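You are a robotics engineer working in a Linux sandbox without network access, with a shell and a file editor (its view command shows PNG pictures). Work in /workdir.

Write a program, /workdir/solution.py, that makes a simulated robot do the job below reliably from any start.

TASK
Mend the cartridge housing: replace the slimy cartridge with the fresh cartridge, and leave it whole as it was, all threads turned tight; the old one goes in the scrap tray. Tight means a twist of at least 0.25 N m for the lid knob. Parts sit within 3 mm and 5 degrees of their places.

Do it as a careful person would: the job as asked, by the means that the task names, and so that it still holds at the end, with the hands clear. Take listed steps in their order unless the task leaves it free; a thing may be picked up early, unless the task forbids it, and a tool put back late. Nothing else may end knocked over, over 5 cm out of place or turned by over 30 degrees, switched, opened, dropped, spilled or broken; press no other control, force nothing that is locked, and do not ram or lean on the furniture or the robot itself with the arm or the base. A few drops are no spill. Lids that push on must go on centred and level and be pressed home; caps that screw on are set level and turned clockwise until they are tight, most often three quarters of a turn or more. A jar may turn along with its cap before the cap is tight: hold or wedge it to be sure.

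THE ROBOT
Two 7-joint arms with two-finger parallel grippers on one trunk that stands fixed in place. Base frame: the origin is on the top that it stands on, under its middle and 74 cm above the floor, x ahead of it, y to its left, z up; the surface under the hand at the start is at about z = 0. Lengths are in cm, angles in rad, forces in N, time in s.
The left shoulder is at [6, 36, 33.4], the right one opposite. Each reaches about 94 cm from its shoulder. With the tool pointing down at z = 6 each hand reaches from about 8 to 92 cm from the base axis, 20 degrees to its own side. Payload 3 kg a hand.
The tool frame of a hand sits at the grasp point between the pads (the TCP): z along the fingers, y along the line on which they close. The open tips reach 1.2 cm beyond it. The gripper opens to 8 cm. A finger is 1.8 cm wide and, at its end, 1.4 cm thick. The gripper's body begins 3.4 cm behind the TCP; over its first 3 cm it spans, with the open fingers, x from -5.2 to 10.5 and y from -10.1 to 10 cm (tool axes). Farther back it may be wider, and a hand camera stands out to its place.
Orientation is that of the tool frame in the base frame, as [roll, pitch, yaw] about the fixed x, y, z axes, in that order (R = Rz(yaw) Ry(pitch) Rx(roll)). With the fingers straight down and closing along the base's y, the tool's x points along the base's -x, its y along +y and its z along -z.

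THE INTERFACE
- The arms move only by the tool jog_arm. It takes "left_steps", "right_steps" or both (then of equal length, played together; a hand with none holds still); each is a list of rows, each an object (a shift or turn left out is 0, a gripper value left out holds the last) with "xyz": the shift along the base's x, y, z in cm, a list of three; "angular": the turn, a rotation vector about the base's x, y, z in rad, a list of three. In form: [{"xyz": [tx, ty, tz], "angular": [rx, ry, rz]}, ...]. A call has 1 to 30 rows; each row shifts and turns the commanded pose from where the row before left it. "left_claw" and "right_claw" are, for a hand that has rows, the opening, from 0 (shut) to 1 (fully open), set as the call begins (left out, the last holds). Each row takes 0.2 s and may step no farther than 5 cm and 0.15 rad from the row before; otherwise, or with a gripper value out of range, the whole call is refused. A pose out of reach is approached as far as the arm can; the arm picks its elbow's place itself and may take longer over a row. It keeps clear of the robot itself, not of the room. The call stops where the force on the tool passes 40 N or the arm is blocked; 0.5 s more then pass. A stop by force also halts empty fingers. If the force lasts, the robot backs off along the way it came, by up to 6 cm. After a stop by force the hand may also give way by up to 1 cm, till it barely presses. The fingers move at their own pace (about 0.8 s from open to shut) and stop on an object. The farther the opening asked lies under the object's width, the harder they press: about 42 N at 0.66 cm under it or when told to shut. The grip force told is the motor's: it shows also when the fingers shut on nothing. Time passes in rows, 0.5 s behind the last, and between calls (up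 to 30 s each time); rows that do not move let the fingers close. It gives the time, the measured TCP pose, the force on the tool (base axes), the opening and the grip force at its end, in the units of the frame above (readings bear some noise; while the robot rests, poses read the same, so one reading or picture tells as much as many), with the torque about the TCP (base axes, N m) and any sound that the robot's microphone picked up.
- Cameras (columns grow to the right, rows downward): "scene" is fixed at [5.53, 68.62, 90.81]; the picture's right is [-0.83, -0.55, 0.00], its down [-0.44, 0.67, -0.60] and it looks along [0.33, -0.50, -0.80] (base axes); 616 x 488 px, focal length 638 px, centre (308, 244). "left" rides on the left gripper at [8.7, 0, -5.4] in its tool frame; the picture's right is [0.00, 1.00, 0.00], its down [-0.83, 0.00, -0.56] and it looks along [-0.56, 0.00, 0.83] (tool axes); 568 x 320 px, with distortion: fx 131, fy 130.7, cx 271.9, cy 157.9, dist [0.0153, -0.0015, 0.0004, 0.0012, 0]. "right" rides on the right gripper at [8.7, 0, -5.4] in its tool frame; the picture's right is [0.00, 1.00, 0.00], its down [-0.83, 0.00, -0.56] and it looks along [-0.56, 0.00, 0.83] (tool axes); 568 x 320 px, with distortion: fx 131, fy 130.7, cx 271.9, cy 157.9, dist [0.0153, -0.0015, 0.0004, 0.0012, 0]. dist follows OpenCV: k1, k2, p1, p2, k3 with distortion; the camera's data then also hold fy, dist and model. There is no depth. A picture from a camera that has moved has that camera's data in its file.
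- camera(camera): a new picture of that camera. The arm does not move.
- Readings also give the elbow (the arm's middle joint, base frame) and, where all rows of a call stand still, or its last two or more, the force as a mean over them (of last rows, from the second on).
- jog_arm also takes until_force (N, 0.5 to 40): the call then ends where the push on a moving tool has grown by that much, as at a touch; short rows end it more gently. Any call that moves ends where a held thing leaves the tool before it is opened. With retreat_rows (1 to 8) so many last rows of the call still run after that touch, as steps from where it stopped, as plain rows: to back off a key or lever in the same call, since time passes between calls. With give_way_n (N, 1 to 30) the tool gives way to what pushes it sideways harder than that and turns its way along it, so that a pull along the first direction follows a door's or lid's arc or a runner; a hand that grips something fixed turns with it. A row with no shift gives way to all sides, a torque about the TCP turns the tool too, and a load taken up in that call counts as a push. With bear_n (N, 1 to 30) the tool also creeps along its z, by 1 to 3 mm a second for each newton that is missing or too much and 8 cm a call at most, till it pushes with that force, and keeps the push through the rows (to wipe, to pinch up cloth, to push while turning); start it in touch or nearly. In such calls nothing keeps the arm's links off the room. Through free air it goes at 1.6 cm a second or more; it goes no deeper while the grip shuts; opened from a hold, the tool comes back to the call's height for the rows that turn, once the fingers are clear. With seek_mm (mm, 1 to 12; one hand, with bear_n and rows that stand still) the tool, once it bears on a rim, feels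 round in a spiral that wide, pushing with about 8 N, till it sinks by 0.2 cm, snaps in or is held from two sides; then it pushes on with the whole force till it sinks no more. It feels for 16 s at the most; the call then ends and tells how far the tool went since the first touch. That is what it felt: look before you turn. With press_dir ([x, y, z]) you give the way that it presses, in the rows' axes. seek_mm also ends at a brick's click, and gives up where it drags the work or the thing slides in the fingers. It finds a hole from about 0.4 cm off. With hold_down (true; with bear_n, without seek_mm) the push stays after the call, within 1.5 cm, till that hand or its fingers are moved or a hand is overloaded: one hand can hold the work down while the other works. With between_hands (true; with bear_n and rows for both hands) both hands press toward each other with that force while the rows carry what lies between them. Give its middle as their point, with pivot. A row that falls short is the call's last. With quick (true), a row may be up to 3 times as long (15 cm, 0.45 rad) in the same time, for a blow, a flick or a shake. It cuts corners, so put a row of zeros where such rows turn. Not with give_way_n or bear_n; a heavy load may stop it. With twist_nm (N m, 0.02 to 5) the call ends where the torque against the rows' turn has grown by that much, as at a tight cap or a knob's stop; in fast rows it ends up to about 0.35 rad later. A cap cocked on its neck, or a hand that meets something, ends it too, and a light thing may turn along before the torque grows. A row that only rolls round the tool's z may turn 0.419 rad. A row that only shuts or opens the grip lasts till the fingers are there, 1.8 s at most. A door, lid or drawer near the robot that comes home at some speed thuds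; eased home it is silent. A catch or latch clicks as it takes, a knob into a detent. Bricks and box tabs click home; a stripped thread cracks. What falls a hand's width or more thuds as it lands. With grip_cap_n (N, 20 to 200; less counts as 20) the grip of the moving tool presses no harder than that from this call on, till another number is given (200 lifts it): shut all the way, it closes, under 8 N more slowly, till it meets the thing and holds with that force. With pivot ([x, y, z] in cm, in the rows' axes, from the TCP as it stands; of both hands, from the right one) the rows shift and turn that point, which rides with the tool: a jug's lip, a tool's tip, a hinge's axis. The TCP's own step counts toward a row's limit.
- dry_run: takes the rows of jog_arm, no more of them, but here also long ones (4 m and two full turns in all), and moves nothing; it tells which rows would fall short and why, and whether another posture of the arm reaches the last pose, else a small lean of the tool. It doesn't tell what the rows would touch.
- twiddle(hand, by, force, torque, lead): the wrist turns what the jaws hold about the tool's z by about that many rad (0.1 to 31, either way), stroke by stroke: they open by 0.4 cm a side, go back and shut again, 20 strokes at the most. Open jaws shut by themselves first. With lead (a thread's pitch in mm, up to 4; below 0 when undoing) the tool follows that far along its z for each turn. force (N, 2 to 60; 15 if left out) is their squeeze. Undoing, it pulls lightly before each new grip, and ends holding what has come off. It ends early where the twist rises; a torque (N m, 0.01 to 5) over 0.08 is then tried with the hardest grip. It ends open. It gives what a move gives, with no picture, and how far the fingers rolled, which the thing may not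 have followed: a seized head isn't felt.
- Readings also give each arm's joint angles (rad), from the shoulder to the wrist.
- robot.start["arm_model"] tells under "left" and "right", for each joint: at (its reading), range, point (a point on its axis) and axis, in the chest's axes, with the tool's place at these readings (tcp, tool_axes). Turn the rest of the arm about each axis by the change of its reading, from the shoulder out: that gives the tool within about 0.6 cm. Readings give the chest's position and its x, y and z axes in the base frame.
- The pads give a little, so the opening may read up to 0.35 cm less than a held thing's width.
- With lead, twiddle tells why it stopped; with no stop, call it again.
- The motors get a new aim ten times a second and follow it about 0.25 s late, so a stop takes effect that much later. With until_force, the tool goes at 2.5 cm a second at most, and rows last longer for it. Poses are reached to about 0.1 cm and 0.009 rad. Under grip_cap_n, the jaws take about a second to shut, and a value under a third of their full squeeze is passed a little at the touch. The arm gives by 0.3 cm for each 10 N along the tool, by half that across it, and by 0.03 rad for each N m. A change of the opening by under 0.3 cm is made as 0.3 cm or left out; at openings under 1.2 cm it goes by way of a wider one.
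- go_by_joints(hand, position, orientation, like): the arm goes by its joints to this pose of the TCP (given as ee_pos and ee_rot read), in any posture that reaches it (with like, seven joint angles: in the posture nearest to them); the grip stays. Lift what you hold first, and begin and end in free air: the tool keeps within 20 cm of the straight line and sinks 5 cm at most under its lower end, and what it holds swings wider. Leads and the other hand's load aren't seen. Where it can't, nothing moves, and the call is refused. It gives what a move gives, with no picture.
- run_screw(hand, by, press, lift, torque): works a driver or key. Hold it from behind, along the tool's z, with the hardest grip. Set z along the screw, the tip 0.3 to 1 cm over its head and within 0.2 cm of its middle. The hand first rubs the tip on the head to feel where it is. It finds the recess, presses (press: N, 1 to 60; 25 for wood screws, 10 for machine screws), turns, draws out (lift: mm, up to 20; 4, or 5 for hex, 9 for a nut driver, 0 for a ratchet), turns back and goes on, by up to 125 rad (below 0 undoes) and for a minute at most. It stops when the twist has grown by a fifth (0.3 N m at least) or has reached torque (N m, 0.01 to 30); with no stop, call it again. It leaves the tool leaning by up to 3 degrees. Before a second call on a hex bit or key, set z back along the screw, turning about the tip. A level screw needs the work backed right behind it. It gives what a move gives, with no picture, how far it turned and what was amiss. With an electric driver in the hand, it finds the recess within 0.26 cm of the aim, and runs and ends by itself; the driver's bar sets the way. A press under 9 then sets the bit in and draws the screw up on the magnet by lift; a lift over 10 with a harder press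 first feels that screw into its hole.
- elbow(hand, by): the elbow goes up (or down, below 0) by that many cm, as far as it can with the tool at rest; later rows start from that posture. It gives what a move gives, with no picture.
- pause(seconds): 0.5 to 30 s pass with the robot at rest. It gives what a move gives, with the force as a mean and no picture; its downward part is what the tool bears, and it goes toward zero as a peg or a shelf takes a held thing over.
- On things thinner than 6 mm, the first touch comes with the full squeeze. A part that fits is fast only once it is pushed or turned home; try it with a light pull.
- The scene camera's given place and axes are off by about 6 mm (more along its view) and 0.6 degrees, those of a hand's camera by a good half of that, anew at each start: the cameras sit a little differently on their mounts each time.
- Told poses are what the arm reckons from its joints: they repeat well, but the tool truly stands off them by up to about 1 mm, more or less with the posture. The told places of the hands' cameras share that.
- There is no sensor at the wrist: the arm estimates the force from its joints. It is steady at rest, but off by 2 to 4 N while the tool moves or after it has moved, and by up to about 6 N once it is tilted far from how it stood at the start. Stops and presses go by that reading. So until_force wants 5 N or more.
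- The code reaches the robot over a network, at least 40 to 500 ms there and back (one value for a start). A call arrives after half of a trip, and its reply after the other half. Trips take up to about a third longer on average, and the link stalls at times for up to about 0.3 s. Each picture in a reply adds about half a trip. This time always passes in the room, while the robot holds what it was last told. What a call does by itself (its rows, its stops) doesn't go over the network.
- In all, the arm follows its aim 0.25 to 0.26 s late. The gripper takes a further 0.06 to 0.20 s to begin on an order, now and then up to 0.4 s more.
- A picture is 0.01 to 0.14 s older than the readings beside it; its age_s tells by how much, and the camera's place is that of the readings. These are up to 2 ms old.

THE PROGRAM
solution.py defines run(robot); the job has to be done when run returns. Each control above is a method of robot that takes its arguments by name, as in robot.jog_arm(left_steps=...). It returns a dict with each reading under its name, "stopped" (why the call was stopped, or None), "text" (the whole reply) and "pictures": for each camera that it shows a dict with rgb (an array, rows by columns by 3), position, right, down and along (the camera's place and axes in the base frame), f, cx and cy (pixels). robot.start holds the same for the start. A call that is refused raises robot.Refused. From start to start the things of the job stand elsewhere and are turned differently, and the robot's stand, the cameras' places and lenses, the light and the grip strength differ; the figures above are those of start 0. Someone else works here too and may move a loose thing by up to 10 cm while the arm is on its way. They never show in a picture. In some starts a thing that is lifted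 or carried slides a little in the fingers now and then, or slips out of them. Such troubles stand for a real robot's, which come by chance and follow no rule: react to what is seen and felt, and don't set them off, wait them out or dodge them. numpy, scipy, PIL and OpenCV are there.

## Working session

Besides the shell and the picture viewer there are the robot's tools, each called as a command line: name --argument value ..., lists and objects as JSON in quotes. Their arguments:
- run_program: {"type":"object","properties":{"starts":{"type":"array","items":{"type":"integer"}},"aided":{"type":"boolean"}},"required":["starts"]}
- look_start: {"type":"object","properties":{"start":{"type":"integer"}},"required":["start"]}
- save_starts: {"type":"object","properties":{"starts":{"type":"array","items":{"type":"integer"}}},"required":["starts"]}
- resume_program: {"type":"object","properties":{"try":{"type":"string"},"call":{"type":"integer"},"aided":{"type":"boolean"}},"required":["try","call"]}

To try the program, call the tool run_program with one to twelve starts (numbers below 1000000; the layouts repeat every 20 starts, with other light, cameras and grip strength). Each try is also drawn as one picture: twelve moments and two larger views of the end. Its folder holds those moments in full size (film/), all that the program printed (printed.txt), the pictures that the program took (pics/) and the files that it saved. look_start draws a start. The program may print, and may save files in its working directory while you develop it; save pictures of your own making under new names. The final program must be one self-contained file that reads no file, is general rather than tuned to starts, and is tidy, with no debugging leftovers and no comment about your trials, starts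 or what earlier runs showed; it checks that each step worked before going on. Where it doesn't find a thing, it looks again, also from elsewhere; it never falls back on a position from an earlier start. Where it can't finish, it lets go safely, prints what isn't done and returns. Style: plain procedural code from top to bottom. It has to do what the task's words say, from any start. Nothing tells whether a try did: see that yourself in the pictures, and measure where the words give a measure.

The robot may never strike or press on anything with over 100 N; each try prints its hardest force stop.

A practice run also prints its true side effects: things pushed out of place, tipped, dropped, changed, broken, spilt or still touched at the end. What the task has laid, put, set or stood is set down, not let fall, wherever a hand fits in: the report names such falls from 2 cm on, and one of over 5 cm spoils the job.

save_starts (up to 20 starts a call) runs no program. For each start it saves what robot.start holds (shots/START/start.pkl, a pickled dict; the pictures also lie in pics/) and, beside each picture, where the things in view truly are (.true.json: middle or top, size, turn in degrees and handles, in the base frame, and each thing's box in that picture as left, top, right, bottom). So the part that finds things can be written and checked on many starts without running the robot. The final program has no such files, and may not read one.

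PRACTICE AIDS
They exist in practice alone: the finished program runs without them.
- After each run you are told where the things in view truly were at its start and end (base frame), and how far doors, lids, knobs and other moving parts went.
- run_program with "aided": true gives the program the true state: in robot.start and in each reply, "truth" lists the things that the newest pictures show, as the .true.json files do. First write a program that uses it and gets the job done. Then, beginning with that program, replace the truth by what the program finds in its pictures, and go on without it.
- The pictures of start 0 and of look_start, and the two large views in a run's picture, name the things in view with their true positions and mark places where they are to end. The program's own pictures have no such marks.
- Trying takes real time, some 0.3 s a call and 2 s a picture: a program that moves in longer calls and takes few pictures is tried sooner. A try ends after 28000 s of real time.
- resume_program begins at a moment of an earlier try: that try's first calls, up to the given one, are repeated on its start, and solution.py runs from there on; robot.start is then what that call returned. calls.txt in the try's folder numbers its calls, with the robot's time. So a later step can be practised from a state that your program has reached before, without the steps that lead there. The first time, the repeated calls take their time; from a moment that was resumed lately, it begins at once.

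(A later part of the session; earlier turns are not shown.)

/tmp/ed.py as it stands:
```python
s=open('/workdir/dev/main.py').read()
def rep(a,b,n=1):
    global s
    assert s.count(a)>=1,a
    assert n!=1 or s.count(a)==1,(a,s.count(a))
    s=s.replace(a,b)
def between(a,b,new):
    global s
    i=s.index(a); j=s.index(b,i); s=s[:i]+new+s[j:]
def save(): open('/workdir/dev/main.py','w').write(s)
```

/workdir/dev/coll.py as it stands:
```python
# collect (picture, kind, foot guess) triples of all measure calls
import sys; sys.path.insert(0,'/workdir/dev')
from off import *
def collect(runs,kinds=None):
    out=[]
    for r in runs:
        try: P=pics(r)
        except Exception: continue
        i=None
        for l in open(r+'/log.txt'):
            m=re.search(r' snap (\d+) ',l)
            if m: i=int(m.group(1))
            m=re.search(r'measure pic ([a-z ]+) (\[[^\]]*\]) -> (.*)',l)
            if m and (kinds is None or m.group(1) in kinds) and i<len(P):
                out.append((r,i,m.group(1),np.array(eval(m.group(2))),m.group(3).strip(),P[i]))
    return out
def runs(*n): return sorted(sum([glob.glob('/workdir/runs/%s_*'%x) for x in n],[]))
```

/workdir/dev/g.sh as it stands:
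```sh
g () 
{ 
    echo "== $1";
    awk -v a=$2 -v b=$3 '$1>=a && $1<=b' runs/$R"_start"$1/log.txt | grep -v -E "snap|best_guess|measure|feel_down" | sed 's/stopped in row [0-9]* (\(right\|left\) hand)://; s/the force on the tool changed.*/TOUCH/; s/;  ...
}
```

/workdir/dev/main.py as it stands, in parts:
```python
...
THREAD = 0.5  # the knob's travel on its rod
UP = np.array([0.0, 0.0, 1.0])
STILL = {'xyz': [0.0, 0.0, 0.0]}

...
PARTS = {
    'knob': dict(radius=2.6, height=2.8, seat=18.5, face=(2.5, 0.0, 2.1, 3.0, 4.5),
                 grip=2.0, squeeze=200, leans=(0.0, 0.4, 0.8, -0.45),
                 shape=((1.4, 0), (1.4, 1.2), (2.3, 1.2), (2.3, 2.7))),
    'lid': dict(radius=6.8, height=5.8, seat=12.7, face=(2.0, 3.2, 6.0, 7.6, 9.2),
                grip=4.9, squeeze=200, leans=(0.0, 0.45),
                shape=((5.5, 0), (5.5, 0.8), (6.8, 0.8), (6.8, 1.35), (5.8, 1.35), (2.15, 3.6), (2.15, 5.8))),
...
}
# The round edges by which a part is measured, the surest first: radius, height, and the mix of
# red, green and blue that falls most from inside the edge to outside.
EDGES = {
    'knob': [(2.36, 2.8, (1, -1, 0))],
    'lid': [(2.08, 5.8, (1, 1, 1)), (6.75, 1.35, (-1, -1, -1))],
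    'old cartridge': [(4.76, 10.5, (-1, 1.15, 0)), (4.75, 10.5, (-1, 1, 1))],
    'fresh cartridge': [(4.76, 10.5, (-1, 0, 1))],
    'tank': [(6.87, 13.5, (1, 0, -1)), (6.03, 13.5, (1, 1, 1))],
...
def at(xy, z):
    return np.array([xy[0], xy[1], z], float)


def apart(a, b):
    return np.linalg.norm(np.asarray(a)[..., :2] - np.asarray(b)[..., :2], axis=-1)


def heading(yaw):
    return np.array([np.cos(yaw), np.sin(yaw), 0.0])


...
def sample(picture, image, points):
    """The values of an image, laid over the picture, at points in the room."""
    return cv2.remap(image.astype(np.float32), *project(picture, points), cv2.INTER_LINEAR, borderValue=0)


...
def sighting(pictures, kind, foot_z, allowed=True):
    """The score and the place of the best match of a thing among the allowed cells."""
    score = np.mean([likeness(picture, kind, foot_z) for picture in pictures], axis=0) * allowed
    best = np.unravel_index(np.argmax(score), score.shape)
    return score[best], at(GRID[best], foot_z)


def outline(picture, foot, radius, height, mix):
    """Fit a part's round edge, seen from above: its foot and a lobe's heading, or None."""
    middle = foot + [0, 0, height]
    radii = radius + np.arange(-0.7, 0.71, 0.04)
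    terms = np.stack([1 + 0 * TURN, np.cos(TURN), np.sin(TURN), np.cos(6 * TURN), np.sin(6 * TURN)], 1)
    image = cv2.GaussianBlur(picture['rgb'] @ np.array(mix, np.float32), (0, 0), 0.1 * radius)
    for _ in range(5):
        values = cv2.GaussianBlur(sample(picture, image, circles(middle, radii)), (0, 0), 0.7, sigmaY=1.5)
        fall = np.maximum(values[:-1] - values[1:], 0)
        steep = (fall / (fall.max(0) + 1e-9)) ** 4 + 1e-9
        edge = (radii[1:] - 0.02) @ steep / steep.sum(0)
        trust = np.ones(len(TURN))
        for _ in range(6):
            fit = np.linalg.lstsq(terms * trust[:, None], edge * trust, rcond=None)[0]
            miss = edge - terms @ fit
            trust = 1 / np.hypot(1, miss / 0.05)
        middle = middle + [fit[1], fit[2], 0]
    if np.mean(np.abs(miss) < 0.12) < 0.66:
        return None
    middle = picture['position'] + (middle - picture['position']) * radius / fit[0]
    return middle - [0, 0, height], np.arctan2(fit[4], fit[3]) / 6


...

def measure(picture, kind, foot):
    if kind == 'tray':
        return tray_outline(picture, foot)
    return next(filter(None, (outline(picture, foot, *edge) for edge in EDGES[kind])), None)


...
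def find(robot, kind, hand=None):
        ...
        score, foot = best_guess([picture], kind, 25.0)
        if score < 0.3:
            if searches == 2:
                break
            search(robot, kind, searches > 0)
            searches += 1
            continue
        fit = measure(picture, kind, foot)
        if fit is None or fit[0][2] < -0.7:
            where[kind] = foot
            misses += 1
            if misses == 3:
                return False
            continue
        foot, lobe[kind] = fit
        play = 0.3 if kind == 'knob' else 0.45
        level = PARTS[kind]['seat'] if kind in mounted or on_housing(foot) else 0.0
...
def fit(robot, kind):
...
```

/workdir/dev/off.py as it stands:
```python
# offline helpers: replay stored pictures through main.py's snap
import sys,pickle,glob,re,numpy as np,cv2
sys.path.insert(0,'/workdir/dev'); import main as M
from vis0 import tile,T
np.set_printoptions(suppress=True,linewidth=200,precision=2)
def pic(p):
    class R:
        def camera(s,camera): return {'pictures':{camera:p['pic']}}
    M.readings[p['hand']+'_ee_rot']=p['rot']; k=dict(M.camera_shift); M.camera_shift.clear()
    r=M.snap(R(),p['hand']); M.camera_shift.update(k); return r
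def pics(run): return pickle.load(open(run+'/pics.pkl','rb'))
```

```bash
cd /workdir; awk '$1>=325 && $1<=350' runs/040_start123/log.txt | grep -v -E "best_way|feel_down" | cut -c1-200; grep -E "calibrate|measure pic tank" runs/040_start123/log.txt | head -8; echo; grep -n -i -E "40 N|passed|backed" runs/040_start130/log.txt runs/040_start130/calls.txt | cut -c1-300; . dev/g.sh; R=040; g 130 250 520 | cut -c1-200
```

```text
 334.9    snap 16 right [25.49, 5.05, 36.47] 0.26
 334.9    best_guess (pic) tank 25.00 -> (0.95,[25.25, 5.0, 0.0]) 
 334.9    measure pic tank [25.25, 5.0, 0.0] -> ([25.12, 5.11, -0.88],-0.15) 
 337.0    snap 17 right [25.65, 5.15, 36.42] 0.26
 337.0    best_guess (pic) tank 25.00 -> (0.95,[25.25, 5.25, 0.0]) 
 337.0    measure pic tank [25.25, 5.25, 0.0] -> ([25.09, 5.12, -0.94],-0.31) 
 339.1    snap 18 right [25.8, 5.33, 36.41] 0.26
 339.1    best_guess (pic) tank 25.00 -> (0.94,[25.0, 5.0, 0.0]) 
 339.1    measure pic tank [25.0, 5.0, 0.0] -> ([25.18, 5.11, -0.73],0.48) 
 339.1   find -> False where [25.0, 5.0, 0.0]
 339.1   > find  tank right
 341.3    snap 19 right [25.57, 5.11, 36.4] 0.26
 341.3    best_guess (pic) tank 25.00 -> (0.96,[25.25, 5.25, 0.0]) 
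 341.3    measure pic tank [25.25, 5.25, 0.0] -> ([25.13, 5.18, -0.77],0.22) 
 343.4    snap 20 right [25.71, 5.35, 36.45] 0.26
 343.4    best_guess (pic) tank 25.00 -> (0.96,[25.25, 5.0, 0.0]) 
 343.4    measure pic tank [25.25, 5.0, 0.0] -> ([25.17, 5.08, -0.71],0.36) 
 345.5    snap 21 right [25.71, 5.19, 36.43] 0.26
 345.5    best_guess (pic) tank 25.00 -> (0.95,[25.0, 5.0, 0.0]) 
 345.5    measure pic tank [25.0, 5.0, 0.0] -> ([25.12, 5.13, -0.83],-0.44) 
 345.5   find -> False where [25.0, 5.0, 0.0]
 345.5   > find  tank right
 347.6    snap 22 right [25.48, 5.0, 36.4] 0.26
 347.6    best_guess (pic) tank 25.00 -> (0.95,[25.25, 5.0, 0.0]) 
 347.6    measure pic tank [25.25, 5.0, 0.0] -> ([25.07, 5.11, -0.86],0.06) 
 349.8    snap 23 right [25.77, 5.12, 36.43] 0.26
 349.8    best_guess (pic) tank 25.00 -> (0.93,[25.0, 5.0, 0.0]) 
 349.8    measure pic tank [25.0, 5.0, 0.0] -> ([25.09, 5.11, -0.83],0.20) 
   9.8   > calibrate  right
  24.5   calibrate -> None [-0.07, -0.12, -0.6]
 256.2   > calibrate  left
 266.7    measure pic tank [25.25, 5.0, 0.0] -> ([25.09, 4.97, -0.24],0.47) 
 270.2    measure pic tank [25.25, 5.0, 0.0] -> ([25.06, 5.01, -0.2],-0.46) 
 273.6    measure pic tank [25.0, 5.0, 0.0] -> ([25.02, 5.02, -0.27],0.22) 
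 273.6   calibrate -> None [0.14, -0.06, -0.19]
 334.9    measure pic tank [25.25, 5.0, 0.0] -> ([25.12, 5.11, -0.88],-0.15) 

runs/040_start130/log.txt:243: 473.6    pick -> True at ([42.32, -39.47, 5.14],0.53,0.44) j56 [-0.632, 0.824] gap 4.39 F [2.1, 1.0, 1.8] stopped in row 1 (right hand): the force on the tool passed its limit at 40 N (the readings are from after the 
== 130
 250.8    surround -> True at ([25.02, -4.93, 17.55],1.05,-0.00) j56 [-0.276, 0.588] gap 7.14 F [0.2, -0.9, 0.6]  
 253.3   pick -> True at ([25.05, -4.92, 17.62],1.05,-0.01) j56 [-0.272, 0.585] gap 4.39 F [-0.7, -0.4, 1.0]  
 253.3   > set_down  right lid [43.75, -40.5, 0.0] 0.01
 253.3    best_way  right  lid 1.05  -> (([25.05, -4.92, 26.4],1.05,-0.01),([43.75, -40.5, 26.4],1.05,-0.01),([43.75, -40.5, 4.9],1.05,-0.01)) 
 258.7     ELBOW {'hand': 'right', 'by': 30} [0.11, -56.09, 58.39] ([43.79, -40.55, 26.35],1.05,-0.01)
 267.9  shift -> False 
 267.9  > find  lid None
 267.9   best_way  right  None 1.05 -> (([43.77, -40.53, 26.67],1.05,0.00),([44.59, -37.61, 17.0],1.31,0.71),([44.59, -37.61, 13.02],1.31,0.71)) 
 274.5  find -> True where [43.09, -40.08, 0.0]
 274.5 set_aside -> None 
 274.5 > scrap  old cartridge
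 274.5  > find  tray None
 274.5   > calibrate  left
 279.9     ELBOW {'hand': 'right', 'by': 30} [-13.1, -37.8, 59.91] ([27.99, -62.0, 44.96],-0.00,-0.00)
 281.5    best_way  left  None -1.62 -> (([27.97, 62.05, 45.05],0.00,-0.00),([25.02, -7.97, 30.0],-1.57,0.71),([25.02, -7.97, 26.22],-1.57,0.71)) 
 290.8    best_way  left  None -0.77 -> (([25.0, -7.95, 26.27],-1.57,0.72),([27.07, -6.67, 26.22],-0.79,0.71),([27.07, -6.67, 26.22],-0.79,0.71)) 
 295.2    best_way  left  None 0.06 -> (([27.07, -6.67, 26.21],-0.79,0.72),([27.69, -4.75, 26.22],0.00,0.71),([27.69, -4.75, 26.22],0.00,0.71)) 
 299.6   calibrate -> None [-0.27, 0.15, -0.29]
 299.6   best_way  left  None 0.00 -> (([27.72, -4.8, 26.14],0.00,0.71),([28.78, 21.25, 26.22],0.00,0.71),([28.78, 21.25, 26.22],0.00,0.71)) 
 304.1  find -> True where [24.93, 22.23, 0.0]
 304.1  > find  old cartridge left
 304.1   best_way  left  None 0.00 -> (([28.73, 21.3, 26.25],0.00,0.71),([27.99, -5.71, 26.22],-0.26,0.71),([27.99, -5.71, 26.22],-0.26,0.71)) 
 308.6  find -> True where [25.05, -4.91, 2.0]
 308.6  > shift  left old cartridge [24.93, 22.23, 0.4]
 308.6   > pick  left old cartridge [0.0, 0.0, 1.0]
 308.6    > surround  left old cartridge [0.0, 0.0, 1.0]
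 308.6     best_way  left  old cartridge -0.26  -> (([28.0, -5.76, 26.23],-0.26,0.72),([25.49, -5.17, 22.7],-0.52,0.71),([25.49, -5.17, 14.15],-0.52,0.71),([25.49, -5.17, 36.15],-0.52,0.71)) 
 318.3    surround -> True at ([25.15, -4.95, 14.14],-0.52,0.71) j56 [0.119, 1.306] gap 6.49 F [1.4, 0.2, -0.2]  
 321.3   pick -> True at ([25.13, -4.97, 14.12],-0.52,0.71) j56 [0.119, 1.306] gap 4.32 F [1.3, -0.4, 0.0]  
 321.3   > set_down  left old cartridge [24.93, 22.23, 0.4] -0.71
 321.3    best_way  left  old cartridge -0.52  -> (([25.13, -4.97, 33.65],-0.52,0.71),([24.98, 22.14, 33.65],-1.05,0.71),([24.98, 22.14, 12.55],-1.05,0.71)) 
 338.5      move  left (([24.98, 22.14, 11.55],-1.05,0.71)) 0.25 -> False at ([25.05, 22.09, 12.53],-1.05,0.72) j56 [-0.178, 1.126] gap 4.32 F [-0.6, -0.8, 0.1]  TOUCH
 339.9      move  left (([24.98, 22.14, 11.55],-1.05,0.71)) 0.25 -> False at ([25.05, 22.08, 12.52],-1.05,0.72) j56 [-0.178, 1.126] gap 4.32 F [-1.0, -1.4, -0.6]  TOUCH
 339.9    lower  left ([24.98, 22.14, 12.55],-1.05,0.71) -> -0.03 at ([25.05, 22.08, 12.52],-1.05,0.72) j56 [-0.178, 1.126] gap 4.32 F [-1.0, -1.4, -0.6]  TOUCH
 339.9   set_down -> True at ([25.05, 22.08, 12.52],-1.05,0.72) j56 [-0.178, 1.126] gap 4.32 F [-1.0, -1.4, -0.6]  TOUCH
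 344.1  shift -> True 
 344.1  > find  tray None
 344.1   best_way  left  None -1.05 -> (([25.27, 21.71, 17.54],-1.05,0.72),([26.44, 19.61, 26.22],-1.05,0.71),([26.44, 19.61, 26.22],-1.05,0.71)) 
 347.1  find -> True where [24.77, 22.26, 0.0]
 347.1  > find  old cartridge left
 347.1   best_way  left  None -1.05 -> (([26.44, 19.65, 26.23],-1.05,0.71),([26.44, 19.61, 19.72],-1.05,0.71),([26.44, 19.61, 19.72],-1.05,0.71)) 
 350.4  find -> True where [25.11, 22.22, 0.4]
 350.4 scrap -> None 
 350.4 > fit  fresh cartridge
 350.4  > seat  fresh cartridge
 350.4   > find  tank right
 355.8    best_way  right  None -0.00 -> (([28.08, -61.92, 44.93],-0.00,-0.00),([27.98, -4.13, 26.22],0.26,0.71),([27.98, -4.13, 26.22],0.26,0.71)) 
 361.6   find -> True where [24.99, -4.97, 0.0]
 361.6   > find  fresh cartridge None
 361.6    best_way  right  None 0.26 -> (([27.83, -4.12, 26.23],0.26,0.71),([41.43, -22.97, 22.7],0.26,0.71),([41.43, -22.97, 19.72],0.26,0.71)) 
 368.4   find -> True where [38.57, -23.64, 0.0]
 368.4   > shift  right fresh cartridge [24.99, -4.97, 2.0]
 368.4    > pick  right fresh cartridge [0.0, 0.0, 1.0]
 368.4     > surround  right fresh cartridge [0.0, 0.0, 1.0]
 368.4      best_way  right  fresh cartridge 0.26  -> (([41.4, -22.96, 19.82],0.26,0.72),([39.06, -23.51, 17.0],0.26,0.71),([39.06, -23.51, 12.15],0.26,0.71),([39.06, -23.51, 34.15],0.26,0.71)) 
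 376.3     surround -> True at ([38.69, -23.57, 12.17],0.26,0.72) j56 [-0.119, 1.257] gap 7.17 F [3.7, 1.6, 4.3]  
 379.8    pick -> True at ([38.7, -23.59, 12.16],0.26,0.72) j56 [-0.119, 1.257] gap 4.22 F [3.8, 1.1, 4.4]  
 379.8    > set_down  right fresh cartridge [24.99, -4.97, 2.0] -0.72
 379.8     best_way  right  fresh cartridge 0.26  -> (([38.7, -23.59, 33.65],0.26,0.72),([25.08, -4.95, 33.65],0.26,0.72),([25.08, -4.95, 14.15],0.26,0.72)) 
 396.3       move  right (([25.08, -4.95, 13.15],0.26,0.72)) 0.25 -> False at ([25.12, -4.99, 14.15],0.26,0.72) j56 [0.161, 1.15] gap 4.22 F [2.2, 1.4, 5.0]  TOUCH
 397.7       move  right (([25.08, -4.95, 13.15],0.26,0.72)) 0.25 -> False at ([25.13, -4.99, 14.15],0.26,0.72) j56 [0.161, 1.152] gap 4.22 F [2.4, 1.3, 4.6]  TOUCH
 397.7     lower  right ([25.08, -4.95, 14.15],0.26,0.72) -> 0.00 at ([25.13, -4.99, 14.15],0.26,0.72) j56 [0.161, 1.152] gap 4.22 F [2.4, 1.3, 4.6]  TOUCH
 397.7    set_down -> True at ([25.13, -4.99, 14.15],0.26,0.72) j56 [0.161, 1.152] gap 4.22 F [2.4, 1.3, 4.6]  TOUCH
 401.8   shift -> True 
 401.8   > find  fresh cartridge right
 401.8    best_way  right  None 0.26 -> (([25.54, -4.8, 22.7],0.26,0.71),([27.91, -4.19, 26.22],0.26,0.71),([27.91, -4.19, 26.22],0.26,0.71)) 
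 404.8   find -> True where [25.03, -4.96, 2.0]
 404.8  seat -> None 
 404.8 fit -> None 
 404.8 > fit  lid
 404.8  > seat  lid
 404.8   > find  tank right
 404.8    best_way  right  None 0.26 -> (([27.95, -4.26, 26.24],0.26,0.71),([27.91, -4.19, 26.22],0.26,0.71),([27.91, -4.19, 26.22],0.26,0.71)) 
 407.9   find -> True where [24.97, -4.99, 0.0]
 407.9   > find  lid None
 407.9    best_way  right  None 0.26 -> (([27.92, -4.13, 26.23],0.26,0.71),([46.02, -39.3, 22.7],0.26,0.71),([46.02, -39.3, 13.02],0.26,0.71)) 
 418.4   find -> True where [43.07, -40.1, 0.0]
 418.4   > shift  right lid [24.97, -4.99, 12.7]
 418.4    > pick  right lid [0.0, 0.0, 1.0]
 418.4     > surround  right lid [0.0, 0.0, 1.0]
 418.4      best_way  right  lid 1.02  -> (([46.03, -39.25, 17.0],0.26,0.71),([43.34, -39.94, 17.0],0.52,0.45),([43.34, -39.94, 4.9],0.52,0.45),([43.34, -39.94, 26.9],0.52,0.45)) 
 429.9     surround -> True at ([43.16, -40.07, 4.9],0.53,0.44) j56 [-0.632, 0.829] gap 7.21 F [1.6, 1.1, 1.4]  
 432.3    pick -> True at ([43.27, -40.05, 5.14],0.53,0.44) j56 [-0.628, 0.829] gap 4.35 F [1.3, 0.9, 5.7]  
 432.3    > set_down  right lid [24.97, -4.99, 12.7] -0.44
 432.3     best_way  right  lid 0.53  -> (([43.27, -40.05, 26.4],0.53,0.44),([25.03, -4.96, 26.4],0.53,0.44),([25.03, -4.96, 17.6],0.53,0.44)) 
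 439.1   shift -> False 
 439.1   > find  lid None
 439.1    best_way  right  None 0.53 -> (([43.39, -39.91, 20.95],0.53,0.44),([45.74, -38.49, 17.0],0.52,0.71),([45.74, -38.49, 13.02],0.52,0.71)) 
 444.8   find -> True where [42.26, -39.5, 0.0]
 444.8   > find  tank right
 444.8    best_way  right  None 0.52 -> (([45.74, -38.46, 22.7],0.52,0.72),([27.6, -3.48, 26.22],0.52,0.71),([27.6, -3.48, 26.22],0.52,0.71)) 
 450.6   find -> True where [24.96, -4.94, 0.0]
 450.6   > find  lid None
 450.6    best_way  right  None 0.52 -> (([27.58, -3.49, 26.15],0.52,0.72),([44.89, -37.98, 22.7],0.52,0.71),([44.89, -37.98, 13.02],0.52,0.71)) 
 460.9   find -> True where [42.26, -39.48, 0.0]
 460.9   > shift  right lid [24.96, -4.94, 12.7]
 460.9    > pick  right lid [0.0, 0.0, 1.0]
 460.9     > surround  right lid [0.0, 0.0, 1.0]
 460.9      best_way  right  lid 1.02  -> (([44.85, -37.98, 17.0],0.53,0.72),([42.53, -39.33, 17.0],0.52,0.45),([42.53, -39.33, 4.9],0.52,0.45),([42.53, -39.33, 26.9],0.52,0.45)) 
 472.3     surround -> True at ([42.36, -39.45, 4.92],0.53,0.45) j56 [-0.644, 0.826] gap 7.17 F [2.4, 1.7, 1.5]  
 473.6    pick -> True at ([42.32, -39.47, 5.14],0.53,0.44) j56 [-0.632, 0.824] gap 4.39 F [2.1, 1.0, 1.8]  the force on the tool passed its limit at 40 N (the readings are from after the 
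 473.6    > set_down  right lid [24.96, -4.94, 12.7] -0.44
 473.6     best_way  right  lid 0.53  -> (([42.32, -39.47, 26.4],0.53,0.44),([25.02, -4.91, 26.4],0.53,0.44),([25.02, -4.91, 17.6],0.53,0.44)) 
 480.5   shift -> False 
 480.5   > find  lid None
 480.5    best_way  right  None 0.53 -> (([42.67, -39.28, 19.18],0.53,0.44),([44.98, -37.92, 17.0],0.52,0.71),([44.98, -37.92, 13.02],0.52,0.71)) 
 486.2   find -> True where [42.27, -39.59, 0.0]
 486.2   > find  tank right
 486.2    best_way  right  None 0.53 -> (([44.95, -37.88, 22.7],0.53,0.71),([27.59, -3.43, 26.22],0.52,0.71),([27.59, -3.43, 26.22],0.52,0.71)) 
 492.0   find -> True where [24.97, -4.97, 0.0]
 492.0   > find  lid None
 492.0    best_way  right  None 0.52 -> (([27.55, -3.45, 26.15],0.52,0.72),([44.89, -38.08, 22.7],0.52,0.71),([44.89, -38.08, 13.02],0.52,0.71)) 
 502.5   find -> True where [42.29, -39.59, 0.0]
 502.5   > shift  right lid [24.97, -4.97, 12.7]
 502.5    > pick  right lid [0.0, 0.0, 1.0]
 502.5     > surround  right lid [0.0, 0.0, 1.0]
 502.5      best_way  right  lid 1.02  -> (([44.91, -38.04, 17.0],0.52,0.71),([42.56, -39.44, 17.0],0.52,0.45),([42.56, -39.44, 4.9],0.52,0.45),([42.56, -39.44, 26.9],0.52,0.45)) 
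 513.8     surround -> True at ([42.38, -39.54, 4.91],0.52,0.45) j56 [-0.654, 0.845] gap 7.17 F [2.9, 1.2, 2.3]  
 516.3    pick -> True at ([42.43, -39.57, 5.16],0.52,0.45) j56 [-0.644, 0.846] gap 4.35 F [1.4, -0.2, 7.5]  
 516.3    > set_down  right lid [24.97, -4.97, 12.7] -0.45
 516.3     best_way  right  lid 0.52  -> (([42.43, -39.57, 26.4],0.52,0.45),([25.02, -4.94, 26.4],0.52,0.45),([25.02, -4.94, 17.6],0.52,0.45)) 
```

```bash
cd /workdir; cat > /tmp/v13.py <<'EOF'
import sys; sys.path.insert(0,'/workdir/dev')
from coll import *
P=pics('runs/040_start123'); ims=[]
for i in (9,16,18):
    p=pic(P[i]); f=np.array([25.1,5.1,0])
    print(i,[M.outline(p,f,*e) for e in M.EDGES['tank']])
    g=np.stack(np.meshgrid(np.linspace(9,-9,400),np.linspace(9,-9,400),indexing='ij'),-1)+f[:2]
    o=np.clip(M.sample(p,p['rgb'],np.dstack([g,np.full(g.shape[:2],13.5)]))*130,0,255).astype(np.uint8)[...,::-1].copy()
    radii=np.linspace(4,8,200); TT=np.arange(400)*np.pi/200
    c=f+[0,0,13.5]+np.multiply.outer(radii,np.stack([np.cos(TT),np.sin(TT),0*TT],-1))
    s=M.sample(p,p['rgb'],c)
    u=np.clip(s*130,0,255).astype(np.uint8)[...,::-1].copy()
    d=np.clip((s[...,0]-s[...,2])*400+60,0,255).astype(np.uint8); d=np.dstack([d]*3)
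    ims.append(np.vstack([o,u,d]))
cv2.imwrite('/tmp/a.png',np.hstack(ims))
EOF
python3 /tmp/v13.py; grep -E "measure|find ->" runs/040_start123/log.txt | head -24 | cut -c1-120
```

```text
9 [(array([25.09,  4.97, -0.24]), np.float64(0.47516380684324916)), (array([25.08,  4.95, -0.19]), np.float64(0.4826071013017144))]
16 [(array([25.11,  5.11, -0.88]), np.float64(-0.14443267194183348)), (array([25.04,  5.09,  0.01]), np.float64(-0.5117344928364066))]
18 [(array([25.18,  5.11, -0.73]), np.float64(0.4784623508959615)), (array([25.04,  5.1 ,  0.02]), np.float64(-0.35982035096876636))]
  17.6    measure pic knob [25.0, 4.5, 18.5] -> ([24.94, 4.63, 18.11],0.01) 
  21.1    measure pic knob [24.75, 4.75, 18.5] -> ([24.68, 4.85, 18.06],0.01) 
  24.5    measure pic knob [24.5, 5.0, 18.5] -> ([24.62, 5.19, 18.11],0.00) 
  27.1   measure pic knob [25.0, 5.0, 18.5] -> ([25.08, 5.09, 18.49],0.00) 
  27.1  find -> True where [25.08, 5.09, 18.5]
 214.8   measure pic knob [40.0, -11.25, 0.0] -> ([40.05, -11.11, 0.0],-0.44) 
 214.8  find -> True where [40.05, -11.11, 0.0]
 218.8   measure pic lid [25.5, 5.25, 12.7] -> ([25.08, 5.07, 12.61],-0.21) 
 218.8  find -> True where [25.08, 5.07, 12.7]
 256.2   measure pic lid [45.75, -25.0, 0.0] -> ([45.51, -25.5, -0.05],-0.23) 
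 256.2  find -> True where [45.51, -25.5, 0.0]
 266.7    measure pic tank [25.25, 5.0, 0.0] -> ([25.09, 4.97, -0.24],0.47) 
 270.2    measure pic tank [25.25, 5.0, 0.0] -> ([25.06, 5.01, -0.2],-0.46) 
 273.6    measure pic tank [25.0, 5.0, 0.0] -> ([25.02, 5.02, -0.27],0.22) 
 278.9   measure pic tray [25.0, 33.25, 0.0] -> ([24.95, 33.29, 0.0],0.00) 
 278.9  find -> True where [24.95, 33.29, 0.0]
 284.3   measure pic old cartridge [25.25, 5.0, 2.0] -> ([25.01, 4.96, 1.96],-0.34) 
 284.3  find -> True where [25.01, 4.96, 2.0]
 317.7   measure pic tray [25.0, 33.5, 0.0] -> ([25.07, 33.4, 0.0],0.00) 
 317.7  find -> True where [25.07, 33.4, 0.0]
 320.1   measure pic old cartridge [25.0, 33.0, 0.0] -> ([24.9, 33.23, 0.28],0.09) 
 320.1  find -> True where [24.9, 33.23, 0.4]
 334.9    measure pic tank [25.25, 5.0, 0.0] -> ([25.12, 5.11, -0.88],-0.15) 
 337.0    measure pic tank [25.25, 5.25, 0.0] -> ([25.09, 5.12, -0.94],-0.31) 
```

View /tmp/a.png

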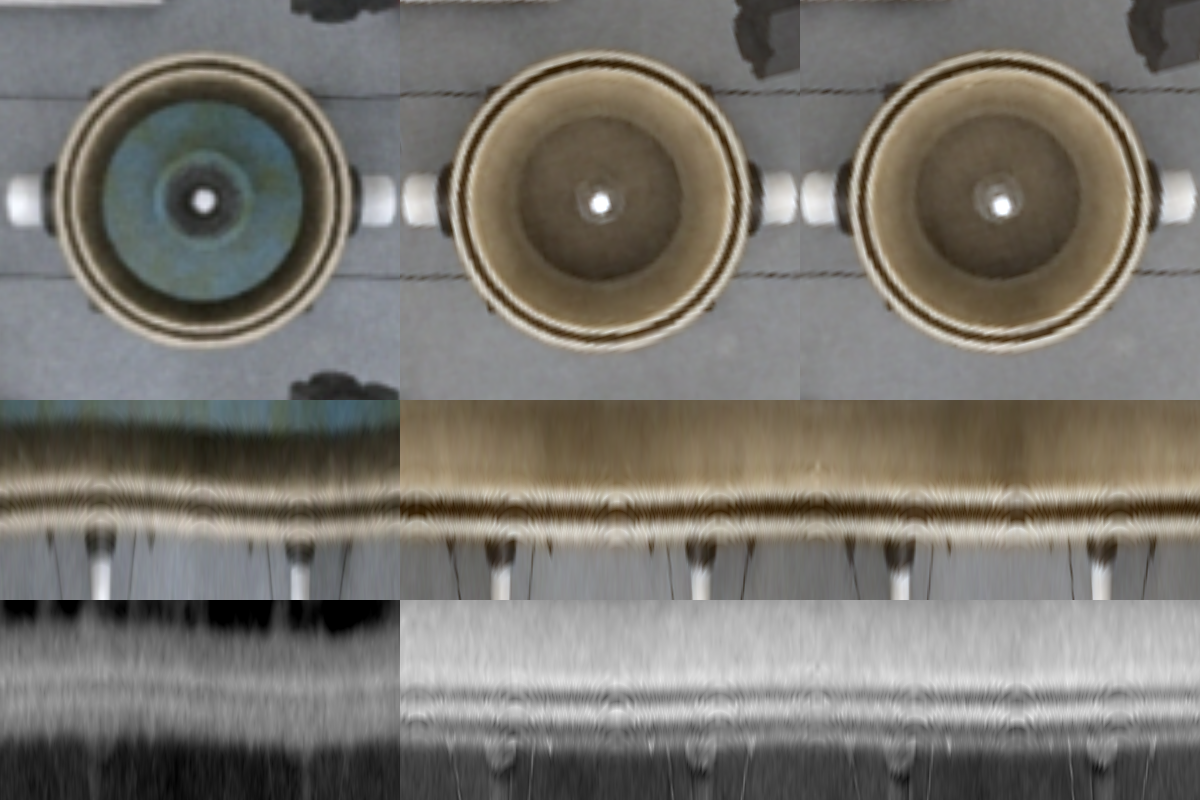

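```bash
cd /workdir; cat > /tmp/e4.py <<'EOF'
exec(open('/tmp/ed.py').read())
rep('''"""Fit a part's round edge, seen from above: its foot and a lobe's heading, or None."""''',
    '''"""Fit a part's round edge, seen from above: the misfit, the part's foot and a lobe's heading."""''')
rep("""    if np.mean(np.abs(miss) < 0.12) < 0.66:
        return None
    middle = picture['position'] + (middle - picture['position']) * radius / fit[0]
    return middle - [0, 0, height], np.arctan2(fit[4], fit[3]) / 6
""","""    middle = picture['position'] + (middle - picture['position']) * radius / fit[0]
    return np.percentile(np.abs(miss), 66), middle - [0, 0, height], np.arctan2(fit[4], fit[3]) / 6
""")
rep("""def measure(picture, kind, foot):
""","""def measure(picture, kind, foot):
    \"\"\"The foot of an upright thing near a place and a lobe's heading, by its clearest edge; or None.\"\"\"
""")
rep("""    return next(filter(None, (outline(picture, foot, *edge) for edge in EDGES[kind])), None)
""","""    misfit, foot, lobe_heading = min((outline(picture, foot, *edge) for edge in EDGES[kind]), key=lambda fit: fit[0])
    return (foot, lobe_heading) if misfit < 0.12 else None
""")
rep("# The round edges by which a part is measured, the surest first: radius, height, and the mix of\n# red, green and blue that falls most from inside the edge to outside.",
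    "# The round edges by which a part is measured: radius, height, and the mix of red, green and blue\n# that falls most from inside the edge to outside.")
rep("if fit is None or fit[0][2] < -0.7:","if fit is None or (fit[0][2] < -0.7 and kind != 'tank'):")
rep("grip=4.9,","grip=5.25,")
save()
EOF
python3 /tmp/e4.py; cat > /tmp/v14.py <<'EOF'
import sys; sys.path.insert(0,'/workdir/dev')
from coll import *
res={}
for r in runs('032','038','039','040'):
    log=open(r+'/log.txt').read()
    cal=set()
    for seg in log.split('> calibrate')[1:]:
        cal|=set(int(x) for x in re.findall(r' snap (\d+) ',seg.split('calibrate ->')[0]))
    for _,i,kind,foot,txt,p in collect([r],('tank','lid','old cartridge')):
        if i in cal or M.apart(p['pic']['position'],foot)>2: continue
        q=pic(p); f=[M.outline(q,foot,*e) for e in M.EDGES[kind]]
        b=int(f[1][0]<f[0][0]); lvl=foot[2]+(0.4 if kind=='old cartridge' and foot[2]==0 else 0)
        res.setdefault((kind,bool(foot[2]>0),b),[]).append((f[b][0],f[b][1][2]-lvl,f[1-b][0],f[1-b][1][2]-lvl,M.apart(f[0][1],f[1][1]),r[-12:],i))
for k,v in sorted(res.items()):
    print(k,len(v)); print(np.percentile([x[:5] for x in v],[0,5,50,95,100],axis=0).T.round(3).tolist())
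    print('   ',[(x[-2:],round(float(x[1]),2),round(float(x[0]),3),round(float(x[2]),3)) for x in sorted(v,key=lambda x:-abs(x[1]))[:4]])
EOF
python3 /tmp/v14.py
```

```text
('lid', False, 0) 53
[[0.007, 0.008, 0.01, 0.019, 0.026], [-0.155, -0.102, 0.016, 0.088, 0.181], [0.01, 0.011, 0.141, 0.216, 0.247], [-1.355, -1.301, -0.577, 0.079, 0.105], [0.006, 0.012, 0.283, 0.584, 0.678]]
    [(('/032_start12', 8), 0.18, 0.009, 0.146), (('039_start119', 20), -0.16, 0.017, 0.138), (('/032_start12', 20), 0.14, 0.011, 0.031), (('038_start106', 20), -0.13, 0.013, 0.013)]
('lid', False, 1) 58
[[0.007, 0.008, 0.011, 0.028, 0.115], [-0.661, -0.107, 0.045, 0.158, 0.167], [0.01, 0.011, 0.02, 0.033, 0.382], [-0.363, -0.25, -0.08, 0.095, 0.324], [0.012, 0.017, 0.045, 0.077, 0.663]]
    [(('/032_start16', 21), -0.66, 0.115, 0.382), (('039_start112', 8), -0.37, 0.045, 0.051), (('039_start112', 20), -0.22, 0.036, 0.055), (('040_start133', 8), 0.17, 0.014, 0.019)]
('lid', True, 0) 100
[[0.006, 0.008, 0.012, 0.021, 0.029], [-0.195, -0.101, 0.023, 0.105, 0.134], [0.015, 0.016, 0.019, 0.027, 0.032], [-0.162, -0.131, -0.006, 0.119, 0.138], [0.005, 0.012, 0.039, 0.077, 0.084]]
    [(('s/032_start4', 7), -0.2, 0.023, 0.024), (('039_start120', 7), -0.16, 0.015, 0.017), (('s/032_start5', 21), 0.13, 0.009, 0.019), (('039_start119', 22), -0.13, 0.025, 0.028)]
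('lid', True, 1) 49
[[0.012, 0.014, 0.018, 0.027, 0.03], [-0.188, -0.155, 0.006, 0.148, 0.166], [0.013, 0.016, 0.023, 0.039, 0.073], [-0.258, -0.235, -0.056, 0.075, 0.118], [0.014, 0.021, 0.049, 0.074, 0.079]]
    [(('039_start112', 22), -0.19, 0.029, 0.043), (('040_start133', 23), 0.17, 0.017, 0.039), (('039_start112', 7), -0.16, 0.026, 0.029), (('039_start112', 21), -0.16, 0.027, 0.035)]
('old cartridge', False, 0) 47
[[0.011, 0.012, 0.019, 0.028, 0.038], [-0.343, -0.283, -0.12, -0.047, 0.042], [0.015, 0.018, 0.031, 0.045, 0.048], [-0.224, -0.182, -0.023, 0.021, 0.106], [0.002, 0.002, 0.007, 0.016, 0.02]]
    [(('038_start103', 16), -0.34, 0.023, 0.035), (('038_start108', 16), -0.32, 0.023, 0.038), (('/032_start14', 15), -0.29, 0.017, 0.024), (('s/032_start4', 16), -0.26, 0.028, 0.034)]
('old cartridge', True, 0) 1
[[0.008, 0.008, 0.008, 0.008, 0.008], [0.003, 0.003, 0.003, 0.003, 0.003], [0.008, 0.008, 0.008, 0.008, 0.008], [0.018, 0.018, 0.018, 0.018, 0.018], [0.001, 0.001, 0.001, 0.001, 0.001]]
    [(('039_start117', 14), 0.0, 0.008, 0.008)]
('old cartridge', True, 1) 50
[[0.008, 0.008, 0.012, 0.017, 0.021], [-0.21, -0.163, 0.001, 0.116, 0.177], [0.01, 0.012, 0.016, 0.03, 0.043], [-0.201, -0.167, 0.014, 0.172, 0.214], [0.001, 0.001, 0.004, 0.014, 0.016]]
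    [(('038_start103', 14), -0.21, 0.012, 0.015), (('/032_start14', 13), -0.2, 0.009, 0.014), (('038_start108', 14), -0.18, 0.011, 0.014), (('040_start125', 13), 0.18, 0.015, 0.032)]
('tank', False, 0) 13
[[0.006, 0.006, 0.008, 0.011, 0.014], [-0.185, -0.178, -0.08, -0.018, 0.035], [0.008, 0.008, 0.01, 0.013, 0.014], [-0.135, -0.126, -0.036, 0.045, 0.059], [0.003, 0.005, 0.01, 0.021, 0.024]]
    [(('/032_start16', 20), -0.18, 0.007, 0.008), (('/032_start16', 17), -0.17, 0.006, 0.008), (('039_start121', 20), -0.17, 0.009, 0.011), (('s/032_start4', 24), -0.14, 0.01, 0.013)]
('tank', False, 1) 117
[[0.004, 0.006, 0.008, 0.013, 0.016], [-0.191, -0.146, -0.021, 0.055, 0.083], [0.006, 0.01, 0.019, 0.049, 0.057], [-0.955, -0.868, -0.056, 0.088, 0.124], [0.001, 0.004, 0.012, 0.1, 0.143]]
    [(('039_start112', 16), -0.19, 0.014, 0.026), (('s/032_start4', 21), -0.19, 0.012, 0.014), (('s/032_start4', 17), -0.18, 0.012, 0.013), (('/032_start19', 16), -0.17, 0.011, 0.032)]
```

```bash
cd /workdir; cat > /tmp/v15.py <<'EOF'
import sys; sys.path.insert(0,'/workdir/dev')
from coll import *
C=collect(runs('030','032','038','039','040'),('lid',))
Q=[]
for r,i,kind,foot,txt,p in C:
    q=pic(p); m=M.measure(q,kind,foot)
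    if m is None: print('none',r,i); m=(foot,)
    m=M.measure(q,kind,M.at(m[0],foot[2]))
    if m: Q.append((q,foot,m[0]))
for face in ((2.0,3.2,6.0,7.6,9.2),(2.0,3.2,6.4,6.8,9.2),(1.35,4.0,6.7,6.9,8.5),(2.0,4.5,6.4,6.8,8.0)):
    M.PARTS['lid']['face']=face; v=[]
    for q,foot,t in Q:
        s,f=M.sighting([q],'lid',foot[2],M.apart(M.GRID,foot)<6); v.append((s,M.apart(f,t)))
    print(face,np.percentile(v,[0,5,50,95,99,100],axis=0).T.round(2).tolist())
res={}
for r,i,kind,foot,txt,p in collect(runs('032','038','039','040'),('knob','fresh cartridge')):
    if M.apart(p['pic']['position'],foot)>2: continue
    f=M.outline(pic(p),foot,*M.EDGES[kind][0]); res.setdefault(kind,[]).append((round(f[0],3),round(f[1][2]-foot[2],2),r[-12:],i))
for k,v in res.items(): print(k,np.percentile([x[0] for x in v],[50,90]),[(float(a),float(b),c,d) for a,b,c,d in sorted(v)[::-1][:22]])
EOF
python3 /tmp/v15.py
```

```text
none /workdir/runs/030_start16 23
(2.0, 3.2, 6.0, 7.6, 9.2) [[0.81, 0.94, 1.0, 1.0, 1.0, 1.0], [0.05, 0.19, 0.4, 0.65, 0.92, 1.55]]
(2.0, 3.2, 6.4, 6.8, 9.2) [[0.75, 0.87, 0.95, 0.99, 0.99, 1.0], [0.07, 0.19, 0.4, 0.62, 0.69, 0.75]]
(1.35, 4.0, 6.7, 6.9, 8.5) [[0.71, 0.82, 0.91, 0.97, 0.98, 0.98], [0.07, 0.15, 0.34, 0.65, 0.75, 0.81]]
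(2.0, 4.5, 6.4, 6.8, 8.0) [[0.71, 0.82, 0.92, 0.98, 0.99, 0.99], [0.04, 0.21, 0.41, 0.65, 0.7, 0.75]]
knob [0.01 0.01] [(0.205, -0.69, 's/032_start6', 16), (0.198, -1.02, 's/032_start6', 15), (0.195, -0.59, 's/032_start6', 17), (0.173, -1.54, '039_start122', 32), (0.172, -1.25, '/032_start18', 10), (0.17, -1.28, '/032_start18', 9), (0.17, -1.46, '039_start122', 31), (0.169, -1.2, '/032_start18', 11), (0.167, -1.45, '039_start122', 33), (0.154, -1.64, '039_start131', 7), (0.096, -7.36, '039_start131', 8), (0.013, 0.47, '039_start119', 25), (0.012, -0.13, '040_start132', 6), (0.011, 0.6, '038_start108', 3), (0.011, -0.0, '/032_start19', 26), (0.011, -0.04, '039_start131', 12), (0.011, -0.09, '038_start102', 6), (0.011, -0.12, '/032_start18', 15), (0.011, -0.16, '038_start108', 24), (0.011, -0.27, '039_start112', 6), (0.01, 0.53, '038_start108', 25), (0.01, 0.47, 's/032_start9', 28)]
fresh cartridge [0.01 0.01] [(0.017, 0.17, '038_start108', 19), (0.015, 0.21, '039_start112', 18), (0.015, -0.25, '039_start112', 17), (0.014, 0.14, '039_start121', 19), (0.014, 0.13, '038_start111', 19), (0.014, 0.12, '038_start102', 18), (0.014, -0.18, '038_start108', 18), (0.013, 0.13, '039_start119', 18), (0.013, -0.07, '040_start132', 17), (0.013, -0.08, 's/032_start9', 21), (0.013, -0.12, '/032_start14', 17), (0.012, 0.15, '038_start104', 19), (0.012, 0.08, 's/032_start9', 22), (0.012, -0.11, '039_start114', 18), (0.012, -0.12, '039_start113', 17), (0.011, 0.17, '/032_start18', 27), (0.011, 0.15, 's/032_start2', 24), (0.011, 0.13, '040_start127', 19), (0.011, 0.12, 's/032_start6', 34), (0.011, 0.12, '039_start114', 19), (0.011, 0.01, '038_start111', 18), (0.011, -0.09, '039_start121', 18)]
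```

```bash
cd /workdir; cat > /tmp/e5.py <<'EOF'
exec(open('/tmp/ed.py').read())
rep("face=(2.0, 3.2, 6.0, 7.6, 9.2)","face=(2.0, 3.2, 6.4, 6.8, 9.2)")
rep("if misfit < 0.12 else","if misfit < 0.09 else")
rep("    for _ in range(6):\n        find_upright","    for _ in range(TRIES):\n        find_upright",2)
rep("    for _ in range(6):\n        hand = hand_for","    for _ in range(TRIES):\n        hand = hand_for")
rep("UP = np.array([0.0, 0.0, 1.0])\n","TRIES = 10  # for each part that is to be moved\nUP = np.array([0.0, 0.0, 1.0])\n")
save()
EOF
python3 /tmp/e5.py; grep -n "TRIES" dev/main.py; cat dev/main.py dev/wrap.py > solution.py; python3 -c "import solution"
```

```text
24:TRIES = 10  # for each part that is to be moved
844:    for _ in range(TRIES):
854:    for _ in range(TRIES):
868:    for _ in range(TRIES):
```

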